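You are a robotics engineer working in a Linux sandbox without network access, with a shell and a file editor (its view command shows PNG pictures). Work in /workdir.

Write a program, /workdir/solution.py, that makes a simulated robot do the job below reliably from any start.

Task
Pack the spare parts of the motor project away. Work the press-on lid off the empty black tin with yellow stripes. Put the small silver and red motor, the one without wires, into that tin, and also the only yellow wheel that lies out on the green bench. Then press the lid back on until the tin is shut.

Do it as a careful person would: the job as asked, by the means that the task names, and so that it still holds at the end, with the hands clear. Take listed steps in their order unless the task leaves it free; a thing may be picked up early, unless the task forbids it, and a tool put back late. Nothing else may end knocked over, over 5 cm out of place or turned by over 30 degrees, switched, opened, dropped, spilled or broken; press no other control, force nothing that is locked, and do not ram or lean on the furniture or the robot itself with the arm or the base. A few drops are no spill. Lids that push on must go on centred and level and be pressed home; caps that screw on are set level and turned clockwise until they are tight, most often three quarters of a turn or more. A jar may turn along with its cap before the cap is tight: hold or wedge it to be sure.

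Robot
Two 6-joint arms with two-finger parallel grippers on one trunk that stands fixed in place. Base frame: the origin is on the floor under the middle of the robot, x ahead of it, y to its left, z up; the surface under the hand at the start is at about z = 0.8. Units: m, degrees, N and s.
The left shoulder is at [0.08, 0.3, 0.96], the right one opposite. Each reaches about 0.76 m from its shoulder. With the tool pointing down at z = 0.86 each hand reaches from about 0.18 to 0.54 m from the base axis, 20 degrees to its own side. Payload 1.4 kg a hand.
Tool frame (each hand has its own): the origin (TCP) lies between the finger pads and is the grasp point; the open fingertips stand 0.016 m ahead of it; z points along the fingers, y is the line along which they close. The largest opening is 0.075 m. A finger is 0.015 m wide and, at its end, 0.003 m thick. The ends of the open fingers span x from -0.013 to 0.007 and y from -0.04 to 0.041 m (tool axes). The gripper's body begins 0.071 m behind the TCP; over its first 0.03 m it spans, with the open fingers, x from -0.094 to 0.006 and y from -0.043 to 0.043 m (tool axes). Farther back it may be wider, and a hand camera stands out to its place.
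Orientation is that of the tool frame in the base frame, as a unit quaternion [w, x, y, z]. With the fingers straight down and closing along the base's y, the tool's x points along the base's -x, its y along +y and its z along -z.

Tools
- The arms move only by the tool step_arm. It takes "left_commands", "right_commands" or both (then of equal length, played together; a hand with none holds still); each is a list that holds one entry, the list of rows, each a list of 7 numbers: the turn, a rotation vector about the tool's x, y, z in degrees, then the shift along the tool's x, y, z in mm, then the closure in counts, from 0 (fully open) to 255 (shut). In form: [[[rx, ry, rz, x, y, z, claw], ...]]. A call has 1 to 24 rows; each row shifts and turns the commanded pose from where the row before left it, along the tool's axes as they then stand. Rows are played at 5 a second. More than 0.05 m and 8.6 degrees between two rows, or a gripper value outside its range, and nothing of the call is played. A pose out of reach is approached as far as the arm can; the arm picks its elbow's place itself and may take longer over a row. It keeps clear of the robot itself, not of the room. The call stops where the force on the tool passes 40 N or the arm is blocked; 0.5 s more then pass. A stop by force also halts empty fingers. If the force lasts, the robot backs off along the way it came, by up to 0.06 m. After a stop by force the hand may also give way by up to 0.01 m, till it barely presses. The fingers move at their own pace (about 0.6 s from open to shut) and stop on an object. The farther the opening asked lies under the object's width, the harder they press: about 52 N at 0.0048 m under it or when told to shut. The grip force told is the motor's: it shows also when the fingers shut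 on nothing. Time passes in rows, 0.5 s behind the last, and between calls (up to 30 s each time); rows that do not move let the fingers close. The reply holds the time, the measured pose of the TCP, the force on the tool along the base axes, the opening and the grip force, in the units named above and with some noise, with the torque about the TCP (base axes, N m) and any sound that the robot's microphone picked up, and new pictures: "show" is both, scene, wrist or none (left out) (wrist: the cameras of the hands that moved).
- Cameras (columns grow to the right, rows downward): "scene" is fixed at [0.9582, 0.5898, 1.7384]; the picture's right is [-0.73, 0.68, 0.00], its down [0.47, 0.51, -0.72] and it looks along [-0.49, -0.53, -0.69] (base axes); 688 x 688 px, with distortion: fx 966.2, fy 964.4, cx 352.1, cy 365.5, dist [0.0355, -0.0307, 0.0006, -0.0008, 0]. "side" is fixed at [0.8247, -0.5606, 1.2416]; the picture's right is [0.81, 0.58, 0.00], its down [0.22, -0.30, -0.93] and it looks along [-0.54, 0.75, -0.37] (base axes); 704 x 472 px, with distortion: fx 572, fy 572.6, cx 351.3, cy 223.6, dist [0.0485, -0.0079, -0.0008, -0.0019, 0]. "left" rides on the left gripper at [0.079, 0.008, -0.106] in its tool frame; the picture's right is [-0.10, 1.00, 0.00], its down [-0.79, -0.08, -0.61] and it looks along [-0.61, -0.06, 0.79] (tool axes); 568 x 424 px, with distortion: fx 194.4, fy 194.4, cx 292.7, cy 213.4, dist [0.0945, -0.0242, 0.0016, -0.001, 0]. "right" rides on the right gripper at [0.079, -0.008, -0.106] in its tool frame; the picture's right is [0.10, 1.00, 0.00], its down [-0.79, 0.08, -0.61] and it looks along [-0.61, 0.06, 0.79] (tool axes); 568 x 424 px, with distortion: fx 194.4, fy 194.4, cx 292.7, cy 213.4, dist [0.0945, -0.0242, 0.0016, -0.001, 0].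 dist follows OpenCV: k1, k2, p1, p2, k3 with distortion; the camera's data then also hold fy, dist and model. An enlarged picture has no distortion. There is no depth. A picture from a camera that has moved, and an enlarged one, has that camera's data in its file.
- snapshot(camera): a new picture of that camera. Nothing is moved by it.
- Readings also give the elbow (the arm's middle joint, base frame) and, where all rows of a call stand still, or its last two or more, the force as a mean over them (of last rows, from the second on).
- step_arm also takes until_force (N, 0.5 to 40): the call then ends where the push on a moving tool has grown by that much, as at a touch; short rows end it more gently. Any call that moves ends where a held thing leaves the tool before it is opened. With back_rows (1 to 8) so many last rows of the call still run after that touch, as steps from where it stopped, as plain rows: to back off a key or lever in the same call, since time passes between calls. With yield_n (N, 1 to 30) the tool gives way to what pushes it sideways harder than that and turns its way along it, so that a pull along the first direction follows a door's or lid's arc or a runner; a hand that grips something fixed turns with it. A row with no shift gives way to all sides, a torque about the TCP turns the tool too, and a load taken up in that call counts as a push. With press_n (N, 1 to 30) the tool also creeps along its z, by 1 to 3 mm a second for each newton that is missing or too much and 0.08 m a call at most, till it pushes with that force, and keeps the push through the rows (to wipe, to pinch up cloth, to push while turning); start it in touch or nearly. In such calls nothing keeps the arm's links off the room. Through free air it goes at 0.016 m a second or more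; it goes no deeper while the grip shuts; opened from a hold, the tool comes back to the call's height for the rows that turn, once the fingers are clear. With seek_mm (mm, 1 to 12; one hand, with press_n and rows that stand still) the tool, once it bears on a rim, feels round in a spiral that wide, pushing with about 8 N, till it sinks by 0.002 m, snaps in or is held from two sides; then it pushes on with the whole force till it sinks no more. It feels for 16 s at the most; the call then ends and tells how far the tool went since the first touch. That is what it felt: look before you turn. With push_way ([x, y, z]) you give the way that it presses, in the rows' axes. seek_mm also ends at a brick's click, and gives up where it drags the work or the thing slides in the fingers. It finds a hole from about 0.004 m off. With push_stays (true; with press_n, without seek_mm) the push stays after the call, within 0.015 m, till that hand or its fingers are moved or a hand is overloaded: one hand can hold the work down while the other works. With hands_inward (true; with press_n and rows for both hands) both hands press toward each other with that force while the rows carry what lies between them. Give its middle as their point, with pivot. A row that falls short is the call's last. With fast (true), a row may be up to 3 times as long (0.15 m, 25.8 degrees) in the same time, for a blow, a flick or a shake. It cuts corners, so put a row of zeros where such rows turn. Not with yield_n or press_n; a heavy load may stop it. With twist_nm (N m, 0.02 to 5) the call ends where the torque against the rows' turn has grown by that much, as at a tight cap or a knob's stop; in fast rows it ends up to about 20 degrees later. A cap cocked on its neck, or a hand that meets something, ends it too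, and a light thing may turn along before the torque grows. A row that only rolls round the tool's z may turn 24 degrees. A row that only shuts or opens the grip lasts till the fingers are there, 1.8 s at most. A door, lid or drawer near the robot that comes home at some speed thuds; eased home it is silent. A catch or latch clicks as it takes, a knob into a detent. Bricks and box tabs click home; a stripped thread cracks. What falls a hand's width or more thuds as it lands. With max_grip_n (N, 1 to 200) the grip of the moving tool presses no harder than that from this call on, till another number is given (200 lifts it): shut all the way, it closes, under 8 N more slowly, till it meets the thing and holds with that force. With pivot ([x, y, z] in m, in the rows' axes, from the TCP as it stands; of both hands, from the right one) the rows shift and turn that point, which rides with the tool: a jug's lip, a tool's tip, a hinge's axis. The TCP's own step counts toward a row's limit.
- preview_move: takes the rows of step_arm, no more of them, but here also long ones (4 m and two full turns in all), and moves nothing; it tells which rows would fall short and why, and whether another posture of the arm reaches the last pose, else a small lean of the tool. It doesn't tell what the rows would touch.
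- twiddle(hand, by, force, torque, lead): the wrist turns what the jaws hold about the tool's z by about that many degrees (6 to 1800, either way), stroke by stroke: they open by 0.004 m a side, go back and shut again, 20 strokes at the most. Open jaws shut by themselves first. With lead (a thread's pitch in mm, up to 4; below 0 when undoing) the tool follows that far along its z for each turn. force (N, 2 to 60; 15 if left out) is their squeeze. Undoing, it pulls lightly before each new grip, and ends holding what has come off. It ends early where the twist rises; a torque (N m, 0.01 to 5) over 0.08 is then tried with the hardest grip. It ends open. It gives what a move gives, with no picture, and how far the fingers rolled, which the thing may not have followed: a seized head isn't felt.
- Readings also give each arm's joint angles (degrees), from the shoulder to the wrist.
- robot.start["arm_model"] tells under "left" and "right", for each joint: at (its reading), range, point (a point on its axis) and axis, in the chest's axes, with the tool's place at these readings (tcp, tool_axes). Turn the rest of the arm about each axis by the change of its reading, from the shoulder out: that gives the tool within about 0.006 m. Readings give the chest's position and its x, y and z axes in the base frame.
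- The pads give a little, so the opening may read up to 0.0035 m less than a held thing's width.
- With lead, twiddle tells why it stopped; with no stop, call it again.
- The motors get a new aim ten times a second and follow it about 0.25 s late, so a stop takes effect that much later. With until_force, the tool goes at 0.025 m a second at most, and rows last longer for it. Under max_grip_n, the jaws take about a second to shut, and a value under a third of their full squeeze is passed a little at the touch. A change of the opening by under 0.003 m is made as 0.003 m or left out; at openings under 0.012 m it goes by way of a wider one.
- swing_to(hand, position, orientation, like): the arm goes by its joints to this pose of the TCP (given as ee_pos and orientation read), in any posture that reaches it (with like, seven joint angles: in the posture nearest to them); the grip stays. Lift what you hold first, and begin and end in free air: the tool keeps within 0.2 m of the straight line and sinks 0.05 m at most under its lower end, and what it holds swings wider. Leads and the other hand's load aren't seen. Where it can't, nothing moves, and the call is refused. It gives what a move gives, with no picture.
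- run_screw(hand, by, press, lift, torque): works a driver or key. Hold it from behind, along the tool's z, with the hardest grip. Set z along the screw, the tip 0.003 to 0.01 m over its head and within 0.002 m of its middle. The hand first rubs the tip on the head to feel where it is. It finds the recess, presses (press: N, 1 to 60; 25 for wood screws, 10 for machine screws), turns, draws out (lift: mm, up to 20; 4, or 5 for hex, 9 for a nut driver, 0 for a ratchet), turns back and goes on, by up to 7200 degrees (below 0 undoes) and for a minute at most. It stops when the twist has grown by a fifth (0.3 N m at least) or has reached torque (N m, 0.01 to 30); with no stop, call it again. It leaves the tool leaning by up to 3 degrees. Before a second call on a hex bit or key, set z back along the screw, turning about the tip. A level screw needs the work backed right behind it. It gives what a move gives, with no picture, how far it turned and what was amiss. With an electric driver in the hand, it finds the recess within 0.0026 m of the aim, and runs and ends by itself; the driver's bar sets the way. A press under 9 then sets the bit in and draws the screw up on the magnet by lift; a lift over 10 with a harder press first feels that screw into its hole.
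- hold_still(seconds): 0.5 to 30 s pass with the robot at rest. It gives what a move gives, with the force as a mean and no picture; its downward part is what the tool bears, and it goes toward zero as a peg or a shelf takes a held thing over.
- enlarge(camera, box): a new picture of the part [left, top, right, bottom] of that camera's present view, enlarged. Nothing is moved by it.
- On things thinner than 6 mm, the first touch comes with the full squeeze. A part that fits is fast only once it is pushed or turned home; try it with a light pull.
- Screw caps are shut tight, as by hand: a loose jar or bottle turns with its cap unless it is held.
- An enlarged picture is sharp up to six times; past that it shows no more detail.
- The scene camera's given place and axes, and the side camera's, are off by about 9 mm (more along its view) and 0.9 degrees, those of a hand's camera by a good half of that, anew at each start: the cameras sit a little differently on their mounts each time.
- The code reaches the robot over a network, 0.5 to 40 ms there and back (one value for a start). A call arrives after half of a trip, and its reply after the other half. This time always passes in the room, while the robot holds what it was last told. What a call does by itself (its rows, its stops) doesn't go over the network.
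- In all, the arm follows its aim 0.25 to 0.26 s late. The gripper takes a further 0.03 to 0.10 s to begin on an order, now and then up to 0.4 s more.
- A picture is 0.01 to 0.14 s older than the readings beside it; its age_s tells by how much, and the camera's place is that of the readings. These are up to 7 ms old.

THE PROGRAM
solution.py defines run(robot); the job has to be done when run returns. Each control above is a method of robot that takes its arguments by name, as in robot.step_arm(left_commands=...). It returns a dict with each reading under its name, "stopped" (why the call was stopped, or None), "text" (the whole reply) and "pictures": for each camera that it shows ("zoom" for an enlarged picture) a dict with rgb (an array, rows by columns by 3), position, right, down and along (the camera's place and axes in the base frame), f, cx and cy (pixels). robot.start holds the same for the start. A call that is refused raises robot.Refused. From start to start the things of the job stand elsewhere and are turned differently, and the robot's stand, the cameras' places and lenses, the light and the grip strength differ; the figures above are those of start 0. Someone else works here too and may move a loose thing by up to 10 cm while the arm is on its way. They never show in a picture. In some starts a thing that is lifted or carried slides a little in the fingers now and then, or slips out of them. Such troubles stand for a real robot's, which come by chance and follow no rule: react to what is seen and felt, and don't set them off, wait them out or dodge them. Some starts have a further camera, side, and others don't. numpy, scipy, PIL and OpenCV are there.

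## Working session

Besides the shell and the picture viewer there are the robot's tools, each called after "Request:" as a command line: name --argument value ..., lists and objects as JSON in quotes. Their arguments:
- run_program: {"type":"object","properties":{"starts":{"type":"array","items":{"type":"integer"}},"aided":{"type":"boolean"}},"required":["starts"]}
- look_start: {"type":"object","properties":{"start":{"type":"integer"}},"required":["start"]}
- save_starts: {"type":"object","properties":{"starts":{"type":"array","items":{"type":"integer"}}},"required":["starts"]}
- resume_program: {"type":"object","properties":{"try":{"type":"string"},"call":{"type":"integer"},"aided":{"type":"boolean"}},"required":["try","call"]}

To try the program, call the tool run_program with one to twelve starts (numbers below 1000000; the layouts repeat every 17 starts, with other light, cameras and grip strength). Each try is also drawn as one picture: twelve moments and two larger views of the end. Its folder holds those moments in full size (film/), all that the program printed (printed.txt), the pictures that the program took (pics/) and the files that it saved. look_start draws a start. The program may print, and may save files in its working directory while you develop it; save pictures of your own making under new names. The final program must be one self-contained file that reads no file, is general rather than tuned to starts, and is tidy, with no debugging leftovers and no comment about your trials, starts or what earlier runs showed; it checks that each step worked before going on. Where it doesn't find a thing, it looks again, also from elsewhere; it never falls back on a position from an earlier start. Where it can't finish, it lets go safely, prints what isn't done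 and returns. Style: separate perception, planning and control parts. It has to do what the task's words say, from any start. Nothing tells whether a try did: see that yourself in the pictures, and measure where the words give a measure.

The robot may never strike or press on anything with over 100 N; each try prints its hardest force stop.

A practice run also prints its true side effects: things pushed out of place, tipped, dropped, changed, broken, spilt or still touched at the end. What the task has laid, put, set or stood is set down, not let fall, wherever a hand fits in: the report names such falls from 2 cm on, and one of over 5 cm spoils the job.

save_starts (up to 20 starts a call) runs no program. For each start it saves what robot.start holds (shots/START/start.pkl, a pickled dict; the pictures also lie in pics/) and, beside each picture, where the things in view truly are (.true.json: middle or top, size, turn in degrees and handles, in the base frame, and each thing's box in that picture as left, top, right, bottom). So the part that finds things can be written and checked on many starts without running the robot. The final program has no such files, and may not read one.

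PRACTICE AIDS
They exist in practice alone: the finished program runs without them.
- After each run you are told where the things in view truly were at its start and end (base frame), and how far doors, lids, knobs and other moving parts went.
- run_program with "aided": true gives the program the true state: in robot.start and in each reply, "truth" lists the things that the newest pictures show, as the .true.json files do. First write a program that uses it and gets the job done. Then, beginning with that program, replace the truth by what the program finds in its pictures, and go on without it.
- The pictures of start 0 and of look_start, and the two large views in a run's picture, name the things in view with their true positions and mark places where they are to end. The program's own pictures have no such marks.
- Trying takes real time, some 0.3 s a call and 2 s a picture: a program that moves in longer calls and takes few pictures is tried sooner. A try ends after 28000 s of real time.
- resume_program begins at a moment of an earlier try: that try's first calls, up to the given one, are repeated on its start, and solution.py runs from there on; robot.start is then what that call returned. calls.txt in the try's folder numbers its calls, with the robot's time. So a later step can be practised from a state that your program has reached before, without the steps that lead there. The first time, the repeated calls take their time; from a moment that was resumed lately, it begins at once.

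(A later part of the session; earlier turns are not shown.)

Request:
run_program --starts '[254,255,256,257,258,259,260,261]'

```text
start 254: the program ran to its end; ended at 363 s after 389 calls; force stops 0; side effects: none; picture: runs/047_start254/film.png
truly, at the start (base frame, m): empty wax polish tin middle [0.481, 0.085, 0.835], turned -42.0 degrees; spare motor middle [0.465, -0.102, 0.808], turned -90.0 degrees; push-on toy wheel middle [0.399, 0.147, 0.803], turned -174.0 degrees; red spare motor shaft middle [0.465, -0.121, 0.807], turned to 0.0 degrees (shut 0.0, open 360.0); wood offcut middle [0.58, -0.39, 0.805], turned -75.0 degrees; lid middle [0.481, 0.085, 0.873], turned -42.0 degrees; white motor lead middle [0.614, -0.202, 0.809]; lolly stick middle [0.553, 0.475, 0.801], turned -92.0 degrees; blue motor lead middle [0.633, -0.206, 0.809]; sawn pine block middle [0.65, -0.335, 0.81], turned 5.0 degrees; wired motor middle [0.625, -0.173, 0.808], turned 90.0 degrees; lolly stick middle [0.575, 0.49, 0.801], turned -87.0 degrees; red push-in terminal middle [0.707, -0.259, 0.809], turned to 0.0 degrees (shut 0.0, open 90.0); black push-in terminal middle [0.707, -0.241, 0.809], turned to 0.0 degrees (shut 0.0, open 90.0); battery box switch middle [0.726, -0.25, 0.83], slid to -0.0 (shut 0.0, open 0.008); toy phone bottle middle [0.618, 0.047, 0.81], turned 87.0 degrees
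truly, at the end (base frame, m): empty wax polish tin middle [0.482, 0.085, 0.835], turned -38.0 degrees; lolly stick middle [0.553, 0.475, 0.801], turned -92.0 degrees; wood offcut middle [0.58, -0.39, 0.805], turned -75.0 degrees; wood offcut middle [0.565, -0.48, 0.805], turned -35.0 degrees; lolly stick middle [0.575, 0.49, 0.801], turned -87.0 degrees; lid middle [0.482, 0.085, 0.873], turned 3.0 degrees; hot glue stick middle [0.629, 0.431, 0.803], turned -171.0 degrees; hot glue stick middle [0.646, 0.415, 0.803], turned 177.0 degrees; sawn pine block middle [0.65, -0.335, 0.81], turned 5.0 degrees; hot glue stick middle [0.667, 0.42, 0.803], turned 4.0 degrees; blue motor lead middle [0.633, -0.206, 0.809]; sanding block middle [0.61, -0.58, 0.815], turned -10.0 degrees; wired motor middle [0.625, -0.173, 0.808], turned 90.0 degrees; wood offcut middle [0.675, -0.47, 0.804], turned 5.0 degrees; plywood base board middle [0.61, 0.65, 0.804], turned -86.0 degrees
truly, parts that move: red spare motor shaft turns from 0 (shut) to 360 (open) degrees: 0 at the start, 0 to 0 on the way, -0 at the end; red push-in terminal turns from 0 (shut) to 90 (open) degrees: 0 at the start, 0 to 0 on the way, 0 at the end; black push-in terminal turns from 0 (shut) to 90 (open) degrees: 0 at the start, 0 to 0 on the way, 0 at the end; battery box switch slides from 0 (shut) to 8 (open) mm: -0 at the start, -0 to -0 on the way, -0 at the end; pinwheel pin turns from 0 (shut) to 360 (open) degrees: 0 at the start, 0 to 0 on the way, 0 at the end; wired motor shaft turns from 0 (shut) to 360 (open) degrees: 0 at the start, 0 to 0 on the way, 0 at the end
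 100 foot 90 flank 83 dot 100
[373]   seat offset [-0.35  0.1   2.99]
[376]     see tin #120 [480.3  84.6 802.3] lean 0.1 rim 96 band 100 foot 83 flank 80 dot 100
[376]   lid offset [-0.18  0.03  1.73]
[381]   press 5 [ 2.49 -0.7  76.22]
[382]   press 12 [ 1.5  -0.69 74.68]
[383]     heard snap
[383]   press 18 [-0.14 -0.38 72.41]
[387]     see tin #121 [480.9  85.4 802.6] lean 0.1 rim 93 band 100 foot 81 flank 89 dot 100
[387]   lid offset [-0.79  0.1   0.89]
[387] DONE pressing the lid on
The parts are packed and the tin is shut.
calls 389 t 363.2 looks 87 place: n 33 iters 0.7 unsettled 2
.........................................................................................................................................................................................................................................................................................................................................................................................................................................................................................................................................................................................................................................................................................................................................................................................................................................................................................................................................................................................................................................................................................................................................................................................................................................................................................................................................................................................................................................................................................................................................................................................................................................................................................................................................................................................................................................................................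...................................................................................................

start 255: the program ran to its end; ended at 318 s after 314 calls; force stops 0; side effects: none; picture: runs/047_start255/film.png
truly, at the start (base frame, m): empty wax polish tin middle [0.455, 0.015, 0.835], turned -75.0 degrees; spare motor middle [0.515, -0.152, 0.808], turned -90.0 degrees; push-on toy wheel middle [0.524, 0.12, 0.803], turned -104.0 degrees; lolly stick middle [0.603, 0.425, 0.801], turned -92.0 degrees; white motor lead middle [0.664, -0.252, 0.809]; lolly stick middle [0.625, 0.44, 0.801], turned -87.0 degrees; lid middle [0.455, 0.015, 0.873], turned -75.0 degrees; wired motor middle [0.675, -0.223, 0.808], turned 90.0 degrees; blue motor lead middle [0.683, -0.256, 0.809]; wired motor shaft middle [0.675, -0.204, 0.807], turned to 0.0 degrees (shut 0.0, open 360.0); hot glue stick middle [0.679, 0.381, 0.803], turned -171.0 degrees; hot glue stick middle [0.696, 0.365, 0.803], turned 177.0 degrees; sawn pine block middle [0.7, -0.385, 0.81], turned 5.0 degrees; hot glue stick middle [0.717, 0.37, 0.803], turned 4.0 degrees; ringed propeller middle [0.669, -0.083, 0.816], turned -90.0 degrees; pinwheel pin middle [0.669, -0.083, 0.816], turned to 0.0 degrees (shut 0.0, open 360.0)
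truly, at the end (base frame, m): empty wax polish tin middle [0.455, 0.014, 0.835], turned -72.0 degrees; lolly stick middle [0.603, 0.425, 0.801], turned -92.0 degrees; lolly stick middle [0.625, 0.44, 0.801], turned -87.0 degrees; wood offcut middle [0.615, -0.53, 0.805], turned -35.0 degrees; hot glue stick middle [0.679, 0.381, 0.803], turned -171.0 degrees; white motor lead middle [0.664, -0.252, 0.809]; lid middle [0.455, 0.014, 0.873], turned -120.0 degrees; hot glue stick middle [0.696, 0.365, 0.803], turned 177.0 degrees; sawn pine block middle [0.7, -0.385, 0.81], turned 5.0 degrees; wired motor middle [0.675, -0.223, 0.808], turned 90.0 degrees; wired motor shaft middle [0.675, -0.204, 0.807], turned to 0.0 degrees (shut 0.0, open 360.0); hot glue stick middle [0.717, 0.37, 0.803], turned 4.0 degrees; plywood base board middle [0.66, 0.6, 0.804], turned -86.0 degrees; sanding block middle [0.66, -0.63, 0.815], turned -10.0 degrees
truly, parts that move: wired motor shaft turns from 0 (shut) to 360 (open) degrees: 0 at the start, 0 to 0 on the way, 0 at the end; pinwheel pin turns from 0 (shut) to 360 (open) degrees: 0 at the start, 0 to 0 on the way, 0 at the end; red push-in terminal turns from 0 (shut) to 90 (open) degrees: 0 at the start, 0 to 0 on the way, 0 at the end; black push-in terminal turns from 0 (shut) to 90 (open) degrees: 0 at the start, 0 to 0 on the way, 0 at the end; red spare motor shaft turns from 0 (shut) to 360 (open) degrees: 0 at the start, 0 to 0 on the way, 0 at the end
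ot 98 flank 92 dot 100
[293]   seat offset [0.07 0.14 2.63]
[296]     see tin #100 [455.   22.5 799.9] lean 0.1 rim 100 band 100 foot 95 flank 91 dot 100
[296]   lid offset [ 0.18 -0.71  0.75]
[306]   press 5 [ 1.54 -0.26 75.47]
[307]   press 12 [ 1.35  0.17 74.13]
[308]     heard snap
[308]   press 18 [ 1.11  0.84 72.4 ]
[312]     see tin #101 [455.1  23.2 799.8] lean 0.1 rim 100 band 100 foot 95 flank 86 lid 100 dot 100
[312]   lid offset [ 0.33 -0.34 -0.46]
[312] DONE pressing the lid on
The parts are packed and the tin is shut.
calls 314 t 317.9 looks 71 place: n 29 iters 0.7 unsettled 0
.........................................................................................................................................................................................................................................................................................................................................................................................................................................................................................................................................................................................................................................................................................................................................................................................................................................................................................................................................................................................................................................................................................................................................................................................................................................................................................................................................................................................................................................................................................................................................................................................................................................................................................................................................................................................................................................................................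...................................................................................................

start 256: the program ran to its end; ended at 338 s after 326 calls; force stops 0; side effects: none; picture: runs/047_start256/film.png
truly, at the start (base frame, m): empty wax polish tin middle [0.416, -0.048, 0.835], turned 78.0 degrees; spare motor middle [0.515, -0.102, 0.808], turned -90.0 degrees; push-on toy wheel middle [0.561, 0.326, 0.803], turned 132.0 degrees; lid middle [0.416, -0.048, 0.873], turned 78.0 degrees; wood offcut middle [0.63, -0.39, 0.805], turned -75.0 degrees; lolly stick middle [0.603, 0.475, 0.801], turned -92.0 degrees; wood offcut middle [0.615, -0.48, 0.805], turned -35.0 degrees; white motor lead middle [0.664, -0.202, 0.809]; lolly stick middle [0.625, 0.49, 0.801], turned -87.0 degrees; blue motor lead middle [0.683, -0.206, 0.809]; sawn pine block middle [0.7, -0.335, 0.81], turned 5.0 degrees; wired motor middle [0.675, -0.173, 0.808], turned 90.0 degrees; hot glue stick middle [0.679, 0.431, 0.803], turned -171.0 degrees; hot glue stick middle [0.696, 0.415, 0.803], turned 177.0 degrees; hot glue stick middle [0.717, 0.42, 0.803], turned 4.0 degrees; red push-in terminal middle [0.757, -0.259, 0.809], turned to 0.0 degrees (shut 0.0, open 90.0)
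truly, at the end (base frame, m): empty wax polish tin middle [0.418, -0.048, 0.835], turned 75.0 degrees; spare motor middle [0.472, -0.057, 0.808], turned -49.0 degrees; push-on toy wheel middle [0.561, 0.326, 0.803], turned 132.0 degrees; lid middle [0.445, -0.199, 0.802], turned 45.0 degrees; lolly stick middle [0.603, 0.475, 0.801], turned -92.0 degrees; wood offcut middle [0.63, -0.39, 0.805], turned -75.0 degrees; wood offcut middle [0.615, -0.48, 0.805], turned -35.0 degrees; lolly stick middle [0.625, 0.49, 0.801], turned -87.0 degrees; red spare motor shaft middle [0.484, -0.071, 0.807], turned to -0.0 degrees (shut 0.0, open 360.0); white motor lead end middle [0.652, -0.229, 0.801], turned 26.0 degrees; hot glue stick middle [0.679, 0.431, 0.803], turned -171.0 degrees; hot glue stick middle [0.696, 0.415, 0.803], turned 177.0 degrees; sawn pine block middle [0.7, -0.335, 0.81], turned 5.0 degrees; white motor lead middle [0.664, -0.202, 0.809]; blue motor lead middle [0.683, -0.206, 0.809]; sanding block middle [0.66, -0.58, 0.815], turned -10.0 degrees
truly, parts that move: red push-in terminal turns from 0 (shut) to 90 (open) degrees: 0 at the start, 0 to 0 on the way, 0 at the end; black push-in terminal turns from 0 (shut) to 90 (open) degrees: 0 at the start, 0 to 0 on the way, 0 at the end; red spare motor shaft turns from 0 (shut) to 360 (open) degrees: 0 at the start, 0 to 0 on the way, -0 at the end; battery box switch slides from 0 (shut) to 8 (open) mm: -0 at the start, -0 to -0 on the way, -0 at the end; wired motor shaft turns from 0 (shut) to 360 (open) degrees: 0 at the start, 0 to 0 on the way, 0 at the end; pinwheel pin turns from 0 (shut) to 360 (open) degrees: 0 at the start, 0 to 0 on the way, 0 at the end
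.5] lean 0.0 cap 82 outline 71
[317]     see tin #146 [406.4 -34.8 797. ] lean 5.8 rim 88 band 100 foot 100 flank 45 mouth 100
[317]   room -0.029234628195640308
[317] engage motor left 170 30 0.046 -878 [462.26 -46.67 800.  ]
[319]     see motor #147 [461.  -44.8 791.7] lean 0.0 cap 77 outline 69
[321]     see tin #149 [406.4 -35.  797. ] lean 5.7 rim 88 band 100 foot 92 flank 43 mouth 100
[321]   room -0.030966679003209194
Setback: the motor cannot be got at
Not done: putting the motor in, putting the wheel in, pressing the lid on
calls 326 t 338.2 looks 92 place: n 8 iters 0.6 unsettled 1
.........................................................................................................................................................................................................................................................................................................................................................................................................................................................................................................................................................................................................................................................................................................................................................................................................................................................................................................................................................................................................................................................................................................................................................................................................................................................................................................................................................................................................................................................................................................................................................................................................................................................................................................................................................................................................................................................................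...................................................................................................

start 257: the program ran to its end; ended at 323 s after 386 calls; force stops 0; side effects: none; picture: runs/047_start257/film.png
truly, at the start (base frame, m): empty wax polish tin middle [0.468, 0.175, 0.835], turned -108.0 degrees; spare motor middle [0.465, -0.102, 0.808], turned -90.0 degrees; push-on toy wheel middle [0.386, 0.205, 0.803], turned -153.0 degrees; lid middle [0.468, 0.175, 0.873], turned -108.0 degrees; red spare motor shaft middle [0.465, -0.121, 0.807], turned to 0.0 degrees (shut 0.0, open 360.0); wood offcut middle [0.58, -0.39, 0.805], turned -75.0 degrees; lolly stick middle [0.553, 0.475, 0.801], turned -92.0 degrees; white motor lead middle [0.614, -0.202, 0.809]; sawn pine block middle [0.65, -0.335, 0.81], turned 5.0 degrees; blue motor lead middle [0.633, -0.206, 0.809]; lolly stick middle [0.575, 0.49, 0.801], turned -87.0 degrees; wired motor middle [0.625, -0.173, 0.808], turned 90.0 degrees; hot glue stick middle [0.629, 0.431, 0.803], turned -171.0 degrees; hot glue stick middle [0.646, 0.415, 0.803], turned 177.0 degrees; hot glue stick middle [0.667, 0.42, 0.803], turned 4.0 degrees; red push-in terminal middle [0.707, -0.259, 0.809], turned to 0.0 degrees (shut 0.0, open 90.0)
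truly, at the end (base frame, m): empty wax polish tin middle [0.468, 0.173, 0.835], turned -112.0 degrees; lid middle [0.468, 0.173, 0.873], turned -35.0 degrees; lolly stick middle [0.553, 0.475, 0.801], turned -92.0 degrees; wood offcut middle [0.565, -0.48, 0.805], turned -35.0 degrees; lolly stick middle [0.575, 0.49, 0.801], turned -87.0 degrees; hot glue stick middle [0.629, 0.431, 0.803], turned -171.0 degrees; hot glue stick middle [0.646, 0.415, 0.803], turned 177.0 degrees; sawn pine block middle [0.65, -0.335, 0.81], turned 5.0 degrees; white motor lead middle [0.614, -0.202, 0.809]; hot glue stick middle [0.667, 0.42, 0.803], turned 4.0 degrees; blue motor lead middle [0.633, -0.206, 0.809]; sanding block middle [0.61, -0.58, 0.815], turned -10.0 degrees; wired motor middle [0.625, -0.173, 0.808], turned 90.0 degrees; wood offcut middle [0.675, -0.47, 0.804], turned 5.0 degrees; red push-in terminal middle [0.707, -0.259, 0.809], turned to 0.0 degrees (shut 0.0, open 90.0); plywood base board middle [0.61, 0.65, 0.804], turned -86.0 degrees
truly, parts that move: red spare motor shaft turns from 0 (shut) to 360 (open) degrees: 0 at the start, 0 to 0 on the way, 0 at the end; red push-in terminal turns from 0 (shut) to 90 (open) degrees: 0 at the start, 0 to 0 on the way, 0 at the end; black push-in terminal turns from 0 (shut) to 90 (open) degrees: 0 at the start, 0 to 0 on the way, 0 at the end; battery box switch slides from 0 (shut) to 8 (open) mm: -0 at the start, -0 to -0 on the way, -0 at the end; pinwheel pin turns from 0 (shut) to 360 (open) degrees: 0 at the start, 0 to 0 on the way, 0 at the end; wired motor shaft turns from 0 (shut) to 360 (open) degrees: 0 at the start, 0 to 0 on the way, 0 at the end
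oot 98 flank 81 dot 100
[366]   seat offset [0.36 0.13 4.22]
[369]     see tin #187 [465.7 172.2 803.9] lean 0.1 rim 90 band 100 foot 98 flank 76 dot 100
[369]   lid offset [-0.35 -0.03  1.42]
[378]   press 5 [ 1.06  1.78 74.67]
[379]   press 12 [ 0.33  2.21 72.86]
[380]     heard snap
[380]   press 18 [-0.92  3.17 71.01]
[384]     see tin #188 [465.1 171.8 803.4] lean 0.1 rim 97 band 100 foot 100 flank 77 lid 65 dot 100
[384]   lid offset [-0.09 -0.03  0.11]
[384] DONE pressing the lid on
The parts are packed and the tin is shut.
calls 386 t 323.4 looks 139 place: n 24 iters 0.7 unsettled 1
.........................................................................................................................................................................................................................................................................................................................................................................................................................................................................................................................................................................................................................................................................................................................................................................................................................................................................................................................................................................................................................................................................................................................................................................................................................................................................................................................................................................................................................................................................................................................................................................................................................................................................................................................................................................................................................................................................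...................................................................................................

start 258: the program ran to its end; ended at 274 s after 268 calls; force stops 0; side effects: none; picture: runs/047_start258/film.png
truly, at the start (base frame, m): empty wax polish tin middle [0.398, 0.161, 0.835], turned 42.0 degrees; spare motor middle [0.415, -0.102, 0.808], turned -90.0 degrees; push-on toy wheel middle [0.464, 0.305, 0.803], turned -139.0 degrees; lid middle [0.398, 0.161, 0.873], turned 42.0 degrees; wood offcut middle [0.53, -0.39, 0.805], turned -75.0 degrees; white motor lead middle [0.564, -0.202, 0.809]; sawn pine block middle [0.6, -0.335, 0.81], turned 5.0 degrees; lolly stick middle [0.503, 0.475, 0.801], turned -92.0 degrees; blue motor lead middle [0.583, -0.206, 0.809]; wood offcut middle [0.515, -0.48, 0.805], turned -35.0 degrees; wired motor middle [0.575, -0.173, 0.808], turned 90.0 degrees; hot glue stick middle [0.579, 0.431, 0.803], turned -171.0 degrees; lolly stick middle [0.525, 0.49, 0.801], turned -87.0 degrees; hot glue stick middle [0.596, 0.415, 0.803], turned 177.0 degrees; hot glue stick middle [0.617, 0.42, 0.803], turned 4.0 degrees; red push-in terminal middle [0.657, -0.259, 0.809], turned to 0.0 degrees (shut 0.0, open 90.0)
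truly, at the end (base frame, m): empty wax polish tin middle [0.397, 0.161, 0.835], turned 40.0 degrees; lid middle [0.397, 0.161, 0.873], turned 39.0 degrees; wood offcut middle [0.53, -0.39, 0.805], turned -75.0 degrees; lolly stick middle [0.503, 0.475, 0.801], turned -92.0 degrees; wood offcut middle [0.515, -0.48, 0.805], turned -35.0 degrees; lolly stick middle [0.525, 0.49, 0.801], turned -87.0 degrees; hot glue stick middle [0.579, 0.431, 0.803], turned -171.0 degrees; hot glue stick middle [0.596, 0.415, 0.803], turned 177.0 degrees; sawn pine block middle [0.6, -0.335, 0.81], turned 5.0 degrees; hot glue stick middle [0.617, 0.42, 0.803], turned 4.0 degrees; sanding block middle [0.56, -0.58, 0.815], turned -10.0 degrees; wood offcut middle [0.625, -0.47, 0.804], turned 5.0 degrees; wired motor middle [0.575, -0.173, 0.808], turned 90.0 degrees; red push-in terminal middle [0.657, -0.259, 0.809], turned to 0.0 degrees (shut 0.0, open 90.0); black push-in terminal middle [0.657, -0.241, 0.809], turned to 0.0 degrees (shut 0.0, open 90.0); battery box switch middle [0.676, -0.25, 0.83], slid to -0.0 (shut 0.0, open 0.008)
truly, parts that move: red push-in terminal turns from 0 (shut) to 90 (open) degrees: 0 at the start, 0 to 0 on the way, 0 at the end; black push-in terminal turns from 0 (shut) to 90 (open) degrees: 0 at the start, 0 to 0 on the way, 0 at the end; battery box switch slides from 0 (shut) to 8 (open) mm: -0 at the start, -0 to -0 on the way, -0 at the end; red spare motor shaft turns from 0 (shut) to 360 (open) degrees: 0 at the start, 0 to 0 on the way, 0 at the end; pinwheel pin turns from 0 (shut) to 360 (open) degrees: 0 at the start, 0 to 0 on the way, 0 at the end; glue gun trigger slides from 0 (shut) to 12 (open) mm: -0 at the start, -0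 to -0 on the way, -0 at the end
 93 flank 100 dot 100
[248]   seat offset [ 0.62 -0.05  3.38]
[251]     see tin #91 [396.4 159.9 803.6] lean 0.0 rim 100 band 100 foot 93 flank 100 dot 100
[251]   lid offset [-0.27 -0.13  1.19]
[260]   press 5 [ 0.67 -1.31 75.21]
[261]   press 12 [-0.06 -1.12 73.97]
[262]     heard snap
[262]   press 18 [-1.42 -1.51 72.15]
[266]     see tin #92 [396.8 160.7 803.4] lean 0.1 rim 99 band 100 foot 90 flank 100 lid 94 dot 100
[266]   lid offset [ 0.14 -0.09 -0.12]
[266] DONE pressing the lid on
The parts are packed and the tin is shut.
calls 268 t 273.8 looks 65 place: n 27 iters 0.7 unsettled 0
........................................................................................................................................................................................................................................................................................................................................................................................................................................................................................................................................................................................................................................................................................................................................................................................................................................................................................................................................................................................................................................................................................................................................................................................................................................................................................................................................................................................................................................................................................................................................................................................................................................................................................................................................................................................................................................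....................................................................................................................................

start 259: the program ran to its end; ended at 293 s after 328 calls; force stops 0; side effects: none; picture: runs/047_start259/film.png
truly, at the start (base frame, m): empty wax polish tin middle [0.389, 0.058, 0.835], turned 91.0 degrees; spare motor middle [0.415, -0.152, 0.808], turned -90.0 degrees; push-on toy wheel middle [0.403, 0.174, 0.803], turned -45.0 degrees; red spare motor shaft middle [0.415, -0.171, 0.807], turned to 0.0 degrees (shut 0.0, open 360.0); white motor lead middle [0.564, -0.252, 0.809]; lolly stick middle [0.503, 0.425, 0.801], turned -92.0 degrees; blue motor lead middle [0.583, -0.256, 0.809]; wired motor middle [0.575, -0.223, 0.808], turned 90.0 degrees; lolly stick middle [0.525, 0.44, 0.801], turned -87.0 degrees; hot glue stick middle [0.579, 0.381, 0.803], turned -171.0 degrees; hot glue stick middle [0.596, 0.365, 0.803], turned 177.0 degrees; sawn pine block middle [0.6, -0.385, 0.81], turned 5.0 degrees; lid middle [0.389, 0.058, 0.873], turned 91.0 degrees; hot glue stick middle [0.617, 0.37, 0.803], turned 4.0 degrees; black push-in terminal middle [0.657, -0.291, 0.809], turned to 0.0 degrees (shut 0.0, open 90.0); red push-in terminal middle [0.657, -0.309, 0.809], turned to 0.0 degrees (shut 0.0, open 90.0)
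truly, at the end (base frame, m): empty wax polish tin middle [0.39, 0.056, 0.835], turned 87.0 degrees; spare motor middle [0.457, 0.05, 0.808], turned -26.0 degrees; push-on toy wheel middle [0.403, 0.174, 0.803], turned -45.0 degrees; lid middle [0.369, 0.278, 0.802], turned 127.0 degrees; lolly stick middle [0.503, 0.425, 0.801], turned -92.0 degrees; lolly stick middle [0.525, 0.44, 0.801], turned -87.0 degrees; wood offcut middle [0.53, -0.44, 0.805], turned -75.0 degrees; wood offcut middle [0.515, -0.53, 0.805], turned -35.0 degrees; hot glue stick middle [0.579, 0.381, 0.803], turned -171.0 degrees; white motor lead middle [0.564, -0.252, 0.809]; hot glue stick middle [0.596, 0.365, 0.803], turned 177.0 degrees; sawn pine block middle [0.6, -0.385, 0.81], turned 5.0 degrees; blue motor lead middle [0.583, -0.256, 0.809]; wired motor middle [0.575, -0.223, 0.808], turned 90.0 degrees; hot glue stick middle [0.617, 0.37, 0.803], turned 4.0 degrees; plywood base board middle [0.56, 0.6, 0.804], turned -86.0 degrees
truly, parts that move: red spare motor shaft turns from 0 (shut) to 360 (open) degrees: 0 at the start, 0 to 0 on the way, -0 at the end; black push-in terminal turns from 0 (shut) to 90 (open) degrees: 0 at the start, 0 to 0 on the way, 0 at the end; red push-in terminal turns from 0 (shut) to 90 (open) degrees: 0 at the start, 0 to 0 on the way, 0 at the end; battery box switch slides from 0 (shut) to 8 (open) mm: -0 at the start, -0 to -0 on the way, -0 at the end; pinwheel pin turns from 0 (shut) to 360 (open) degrees: 0 at the start, 0 to 0 on the way, 0 at the end; wired motor shaft turns from 0 (shut) to 360 (open) degrees: 0 at the start, 0 to 0 on the way, 0 at the end
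[458.4  60.1 815.9] lean 0.0 cap 85 outline 57
[319]     see tin #186 [397.1  63.1 806.6] lean 1.1 rim 83 foot 94 flank 50 mouth 100
[319]   room -0.0030947906003290088
[319] engage motor left -10 10 0.046 -874 [458.38  60.09 800.  ]
[321]     see motor #187 [453.3  63.5 828.3] lean 0.0 cap 78 outline 59
[323]     see tin #189 [398.1  62.6 807.1] lean 1.0 rim 84 foot 100 flank 56 mouth 100
[323]   room -0.007468169857830824
Setback: the motor cannot be got at
Not done: putting the motor in, putting the wheel in, pressing the lid on
calls 328 t 292.9 looks 125 place: n 7 iters 0.6 unsettled 0
.........................................................................................................................................................................................................................................................................................................................................................................................................................................................................................................................................................................................................................................................................................................................................................................................................................................................................................................................................................................................................................................................................................................................................................................................................................................................................................................................................................................................................................................................................................................................................................................................................................................................................................................................................................................................................................................................................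...................................................................................................

start 260: the program ran to its end; ended at 278 s after 276 calls; force stops 0; side effects: none; picture: runs/047_start260/film.png
truly, at the start (base frame, m): empty wax polish tin middle [0.412, 0.15, 0.835], turned 4.0 degrees; spare motor middle [0.415, -0.102, 0.808], turned -90.0 degrees; push-on toy wheel middle [0.448, 0.243, 0.803], turned -22.0 degrees; lid middle [0.412, 0.15, 0.873], turned 4.0 degrees; white motor lead middle [0.564, -0.202, 0.809]; sawn pine block middle [0.6, -0.335, 0.81], turned 5.0 degrees; lolly stick middle [0.503, 0.475, 0.801], turned -92.0 degrees; blue motor lead middle [0.583, -0.206, 0.809]; wood offcut middle [0.515, -0.48, 0.805], turned -35.0 degrees; wired motor middle [0.575, -0.173, 0.808], turned 90.0 degrees; hot glue stick middle [0.579, 0.431, 0.803], turned -171.0 degrees; lolly stick middle [0.525, 0.49, 0.801], turned -87.0 degrees; hot glue stick middle [0.596, 0.415, 0.803], turned 177.0 degrees; hot glue stick middle [0.617, 0.42, 0.803], turned 4.0 degrees; red push-in terminal middle [0.657, -0.259, 0.809], turned to 0.0 degrees (shut 0.0, open 90.0); black push-in terminal middle [0.657, -0.241, 0.809], turned to 0.0 degrees (shut 0.0, open 90.0)
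truly, at the end (base frame, m): empty wax polish tin middle [0.412, 0.15, 0.835], turned 7.0 degrees; lid middle [0.412, 0.15, 0.873], turned 15.0 degrees; wood offcut middle [0.53, -0.39, 0.805], turned -75.0 degrees; lolly stick middle [0.503, 0.475, 0.801], turned -92.0 degrees; wood offcut middle [0.515, -0.48, 0.805], turned -35.0 degrees; lolly stick middle [0.525, 0.49, 0.801], turned -87.0 degrees; hot glue stick middle [0.579, 0.431, 0.803], turned -171.0 degrees; hot glue stick middle [0.596, 0.415, 0.803], turned 177.0 degrees; sawn pine block middle [0.6, -0.335, 0.81], turned 5.0 degrees; white motor lead middle [0.564, -0.202, 0.809]; hot glue stick middle [0.617, 0.42, 0.803], turned 4.0 degrees; blue motor lead middle [0.583, -0.206, 0.809]; sanding block middle [0.56, -0.58, 0.815], turned -10.0 degrees; wired motor middle [0.575, -0.173, 0.808], turned 90.0 degrees; wood offcut middle [0.625, -0.47, 0.804], turned 5.0 degrees; red push-in terminal middle [0.657, -0.259, 0.809], turned to 0.0 degrees (shut 0.0, open 90.0)
truly, parts that move: red push-in terminal turns from 0 (shut) to 90 (open) degrees: 0 at the start, 0 to 0 on the way, 0 at the end; black push-in terminal turns from 0 (shut) to 90 (open) degrees: 0 at the start, 0 to 0 on the way, 0 at the end; battery box switch slides from 0 (shut) to 8 (open) mm: -0 at the start, -0 to -0 on the way, -0 at the end; red spare motor shaft turns from 0 (shut) to 360 (open) degrees: 0 at the start, 0 to 0 on the way, 0 at the end; pinwheel pin turns from 0 (shut) to 360 (open) degrees: 0 at the start, 0 to 0 on the way, 0 at the end
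offset [-0.24  0.33  2.89]
[259]     see tin #90 [411.7 149.7 800.9] lean 0.0 rim 99 band 100 foot 88 flank 56 dot 100
[259]   lid offset [-0.3   0.31  1.43]
[267]   press 5 [ 2.27 -0.81 75.87]
[268]   press 12 [ 1.69 -0.64 74.83]
[269]   press 18 [ 1.06 -0.13 73.32]
[270]     heard snap
[270]   press 24 [-1.95  0.13 70.54]
[274]     see tin #91 [411.7 149.8 801.1] lean 0.1 rim 100 band 100 foot 76 flank 45 lid 56 dot 100
[274]   lid offset [-0.24  0.05  0.32]
[274] DONE pressing the lid on
The parts are packed and the tin is shut.
calls 276 t 277.8 looks 64 place: n 26 iters 0.7 unsettled 1
.........................................................................................................................................................................................................................................................................................................................................................................................................................................................................................................................................................................................................................................................................................................................................................................................................................................................................................................................................................................................................................................................................................................................................................................................................................................................................................................................................................................................................................................................................................................................................................................................................................................................................................................................................................................................................................................................................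...................................................................................................

start 261: the program ran to its end; ended at 616 s after 682 calls; force stops 0; side effects: none; picture: runs/047_start261/film.png
truly, at the start (base frame, m): empty wax polish tin middle [0.393, -0.05, 0.835], turned 11.0 degrees; spare motor middle [0.465, -0.102, 0.808], turned -90.0 degrees; push-on toy wheel middle [0.524, 0.163, 0.803], turned 3.0 degrees; red spare motor shaft middle [0.465, -0.121, 0.807], turned to 0.0 degrees (shut 0.0, open 360.0); wood offcut middle [0.58, -0.39, 0.805], turned -75.0 degrees; lolly stick middle [0.553, 0.475, 0.801], turned -92.0 degrees; white motor lead middle [0.614, -0.202, 0.809]; lid middle [0.393, -0.05, 0.873], turned 11.0 degrees; wood offcut middle [0.565, -0.48, 0.805], turned -35.0 degrees; sawn pine block middle [0.65, -0.335, 0.81], turned 5.0 degrees; blue motor lead middle [0.633, -0.206, 0.809]; lolly stick middle [0.575, 0.49, 0.801], turned -87.0 degrees; wired motor middle [0.625, -0.173, 0.808], turned 90.0 degrees; hot glue stick middle [0.629, 0.431, 0.803], turned -171.0 degrees; red push-in terminal middle [0.707, -0.259, 0.809], turned to 0.0 degrees (shut 0.0, open 90.0); black push-in terminal middle [0.707, -0.241, 0.809], turned to 0.0 degrees (shut 0.0, open 90.0)
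truly, at the end (base frame, m): empty wax polish tin middle [0.393, -0.053, 0.835], turned 17.0 degrees; push-on toy wheel middle [0.434, 0.004, 0.803], turned -34.0 degrees; lolly stick middle [0.553, 0.475, 0.801], turned -92.0 degrees; wood offcut middle [0.58, -0.39, 0.805], turned -75.0 degrees; wood offcut middle [0.565, -0.48, 0.805], turned -35.0 degrees; lolly stick middle [0.575, 0.49, 0.801], turned -87.0 degrees; lid middle [0.393, -0.053, 0.873], turned 18.0 degrees; hot glue stick middle [0.629, 0.431, 0.803], turned -171.0 degrees; sawn pine block middle [0.65, -0.335, 0.81], turned 5.0 degrees; hot glue stick middle [0.646, 0.415, 0.803], turned 177.0 degrees; hot glue stick middle [0.667, 0.42, 0.803], turned 4.0 degrees; sanding block middle [0.61, -0.58, 0.815], turned -10.0 degrees; blue motor lead middle [0.633, -0.206, 0.809]; wired motor middle [0.625, -0.173, 0.808], turned 90.0 degrees; wood offcut middle [0.675, -0.47, 0.804], turned 5.0 degrees; red push-in terminal middle [0.707, -0.259, 0.809], turned to 0.0 degrees (shut 0.0, open 90.0)
truly, parts that move: red spare motor shaft turns from 0 (shut) to 360 (open) degrees: 0 at the start, -1.1 to 0 on the way, -1.1 at the end; red push-in terminal turns from 0 (shut) to 90 (open) degrees: 0 at the start, 0 to 0 on the way, 0 at the end; black push-in terminal turns from 0 (shut) to 90 (open) degrees: 0 at the start, 0 to 0 on the way, 0 at the end; pinwheel pin turns from 0 (shut) to 360 (open) degrees: 0 at the start, 0 to 0 on the way, 0 at the end; battery box switch slides from 0 (shut) to 8 (open) mm: -0 at the start, -0 to -0 on the way, -0 at the end; wired motor shaft turns from 0 (shut) to 360 (open) degrees: 0 at the start, 0 to 0 on the way, 0 at the end
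ank 78 dot 100
[663]   seat offset [-0.68  0.16  2.35]
[666]     see tin #310 [396.3 -58.8 802. ] lean 2.0 rim 51 band 32 foot 15 flank 69 lid 100 dot 78
[666]   lid offset [-0.63  0.21  0.68]
[674]   press 5 [-1.06  2.89 74.89]
[675]   press 12 [-0.99  2.46 73.89]
[676]     heard snap
[676]   press 18 [-0.87  1.92 72.37]
[680]     see tin #311 [396.8 -65.  801. ] lean 1.9 rim 90 band 100 foot 98 flank 61 lid 100 dot 100
[680]   lid offset [-0.08  0.02 -0.08]
[680] DONE pressing the lid on
The parts are packed and the tin is shut.
calls 682 t 616.3 looks 231 place: n 49 iters 0.7 unsettled 3
.........................................................................................................................................................................................................................................................................................................................................................................................................................................................................................................................................................................................................................................................................................................................................................................................................................................................................................................................................................................................................................................................................................................................................................................................................................................................................................................................................................................................................................................................................................................................................................................................................................................................................................................................................................................................................................................................................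...................................................................................................
```

```bash
cd /workdir && grep -n "TEST DROP\|Setback\|engage\|DONE\|taken to be" runs/047_start261/printed.txt | cut -c1-130; awk '/TEST DROP wheel/{f=1} f' runs/047_start261/printed.txt | grep "see wheel" | grep -v None | cut -c1-140 | head -30
```

```text
6:[14] DONE getting ready
7:[14] engage tin right 30 20 0.075 46 [399.92 -71.81 800.  ]
25:[58] DONE taking the lid off
26:[58] engage motor right 180 0 0.046 170 [ 468.   -119.89  800.  ]
33:Setback: the motor is not where it was
47:[95] engage motor right 170 10 0.046 186 [ 415.97 -179.25  800.  ]
60:[120] TEST DROP motor 0.042 0.0
61:Setback: test drop
71:[139] engage motor right 0 10 0.046 182 [ 473.26 -200.58  800.  ]
83:[165] engage tin right 40 23 0.075 46 [412.62 -33.86 800.  ]
89:[180] DONE putting the motor in
90:[180] engage wheel left -20 20 0.05 191 [520.21 149.91 800.  ]
102:[202] TEST DROP wheel 0.028 0.0
103:Setback: test drop
189:The wheel left the hand at the tin and is not on the bench; it is taken to be inside.
190:[337] DONE putting the wheel in
191:[337] engage lid right 60 20 0.075 191 [ 343.1  -180.08  800.  ]
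206:[359] engage tin right 20 19.652943976193058 0.075 46 [392.38 -55.96 800.  ]
222:Setback: the lid does not lie centred
224:[393] engage tin right 60 20 0.075 46 [401.85 -70.54 800.  ]
238:Setback: the tin is not where it was
249:[440] engage tin right 0 20 0.075 45 [397.73 -57.86 800.  ]
262:Setback: the lid has not snapped home
264:[469] engage tin right 80 20 0.075 45 [402.14 -70.62 800.  ]
267:Setback: the hand is tipping the tin
280:[497] engage tin right -20 20 0.075 45 [397.34 -53.22 800.  ]
283:Setback: the hand is tipping the tin
285:[513] engage tin right 100 20 0.075 44 [402.19 -70.64 800.  ]
300:Setback: the tin is not where it was
302:[560] engage tin right -40 20 0.075 44 [402.12 -70.6  800.  ]
314:Setback: the tin is not where it was
316:[598] engage tin right 40 20 0.075 32 [398.85 -75.34 800.  ]
333:[625] engage tin right 120 19.586672003382066 0.075 39 [393.84 -62.34 800.  ]
357:[680] DONE pressing the lid on
[212]     see wheel #89 [410.4 -34.4 857.3] lean 0.1 dish 100 tyre 56 tread 45
[230]     see wheel #105 [410.4 -34.4 857.3] lean 0.1 dish 100 tyre 56 tread 45
[258]     see wheel #129 [410.5 -34.4 857.5] lean 0.1 dish 100 tyre 56 tread 45
[272]     see wheel #141 [410.6 -34.5 857.6] lean 0.0 dish 100 tyre 56 tread 45
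[286]     see wheel #153 [410.4 -34.4 857.4] lean 0.1 dish 100 tyre 56 tread 45
[300]     see wheel #165 [410.5 -34.5 857.5] lean 0.0 dish 100 tyre 56 tread 45
[314]     see wheel #177 [410.4 -34.3 857.3] lean 0.1 dish 100 tyre 56 tread 45
[328]     see wheel #189 [410.6 -34.5 857.6] lean 0.0 dish 100 tyre 56 tread 45
```

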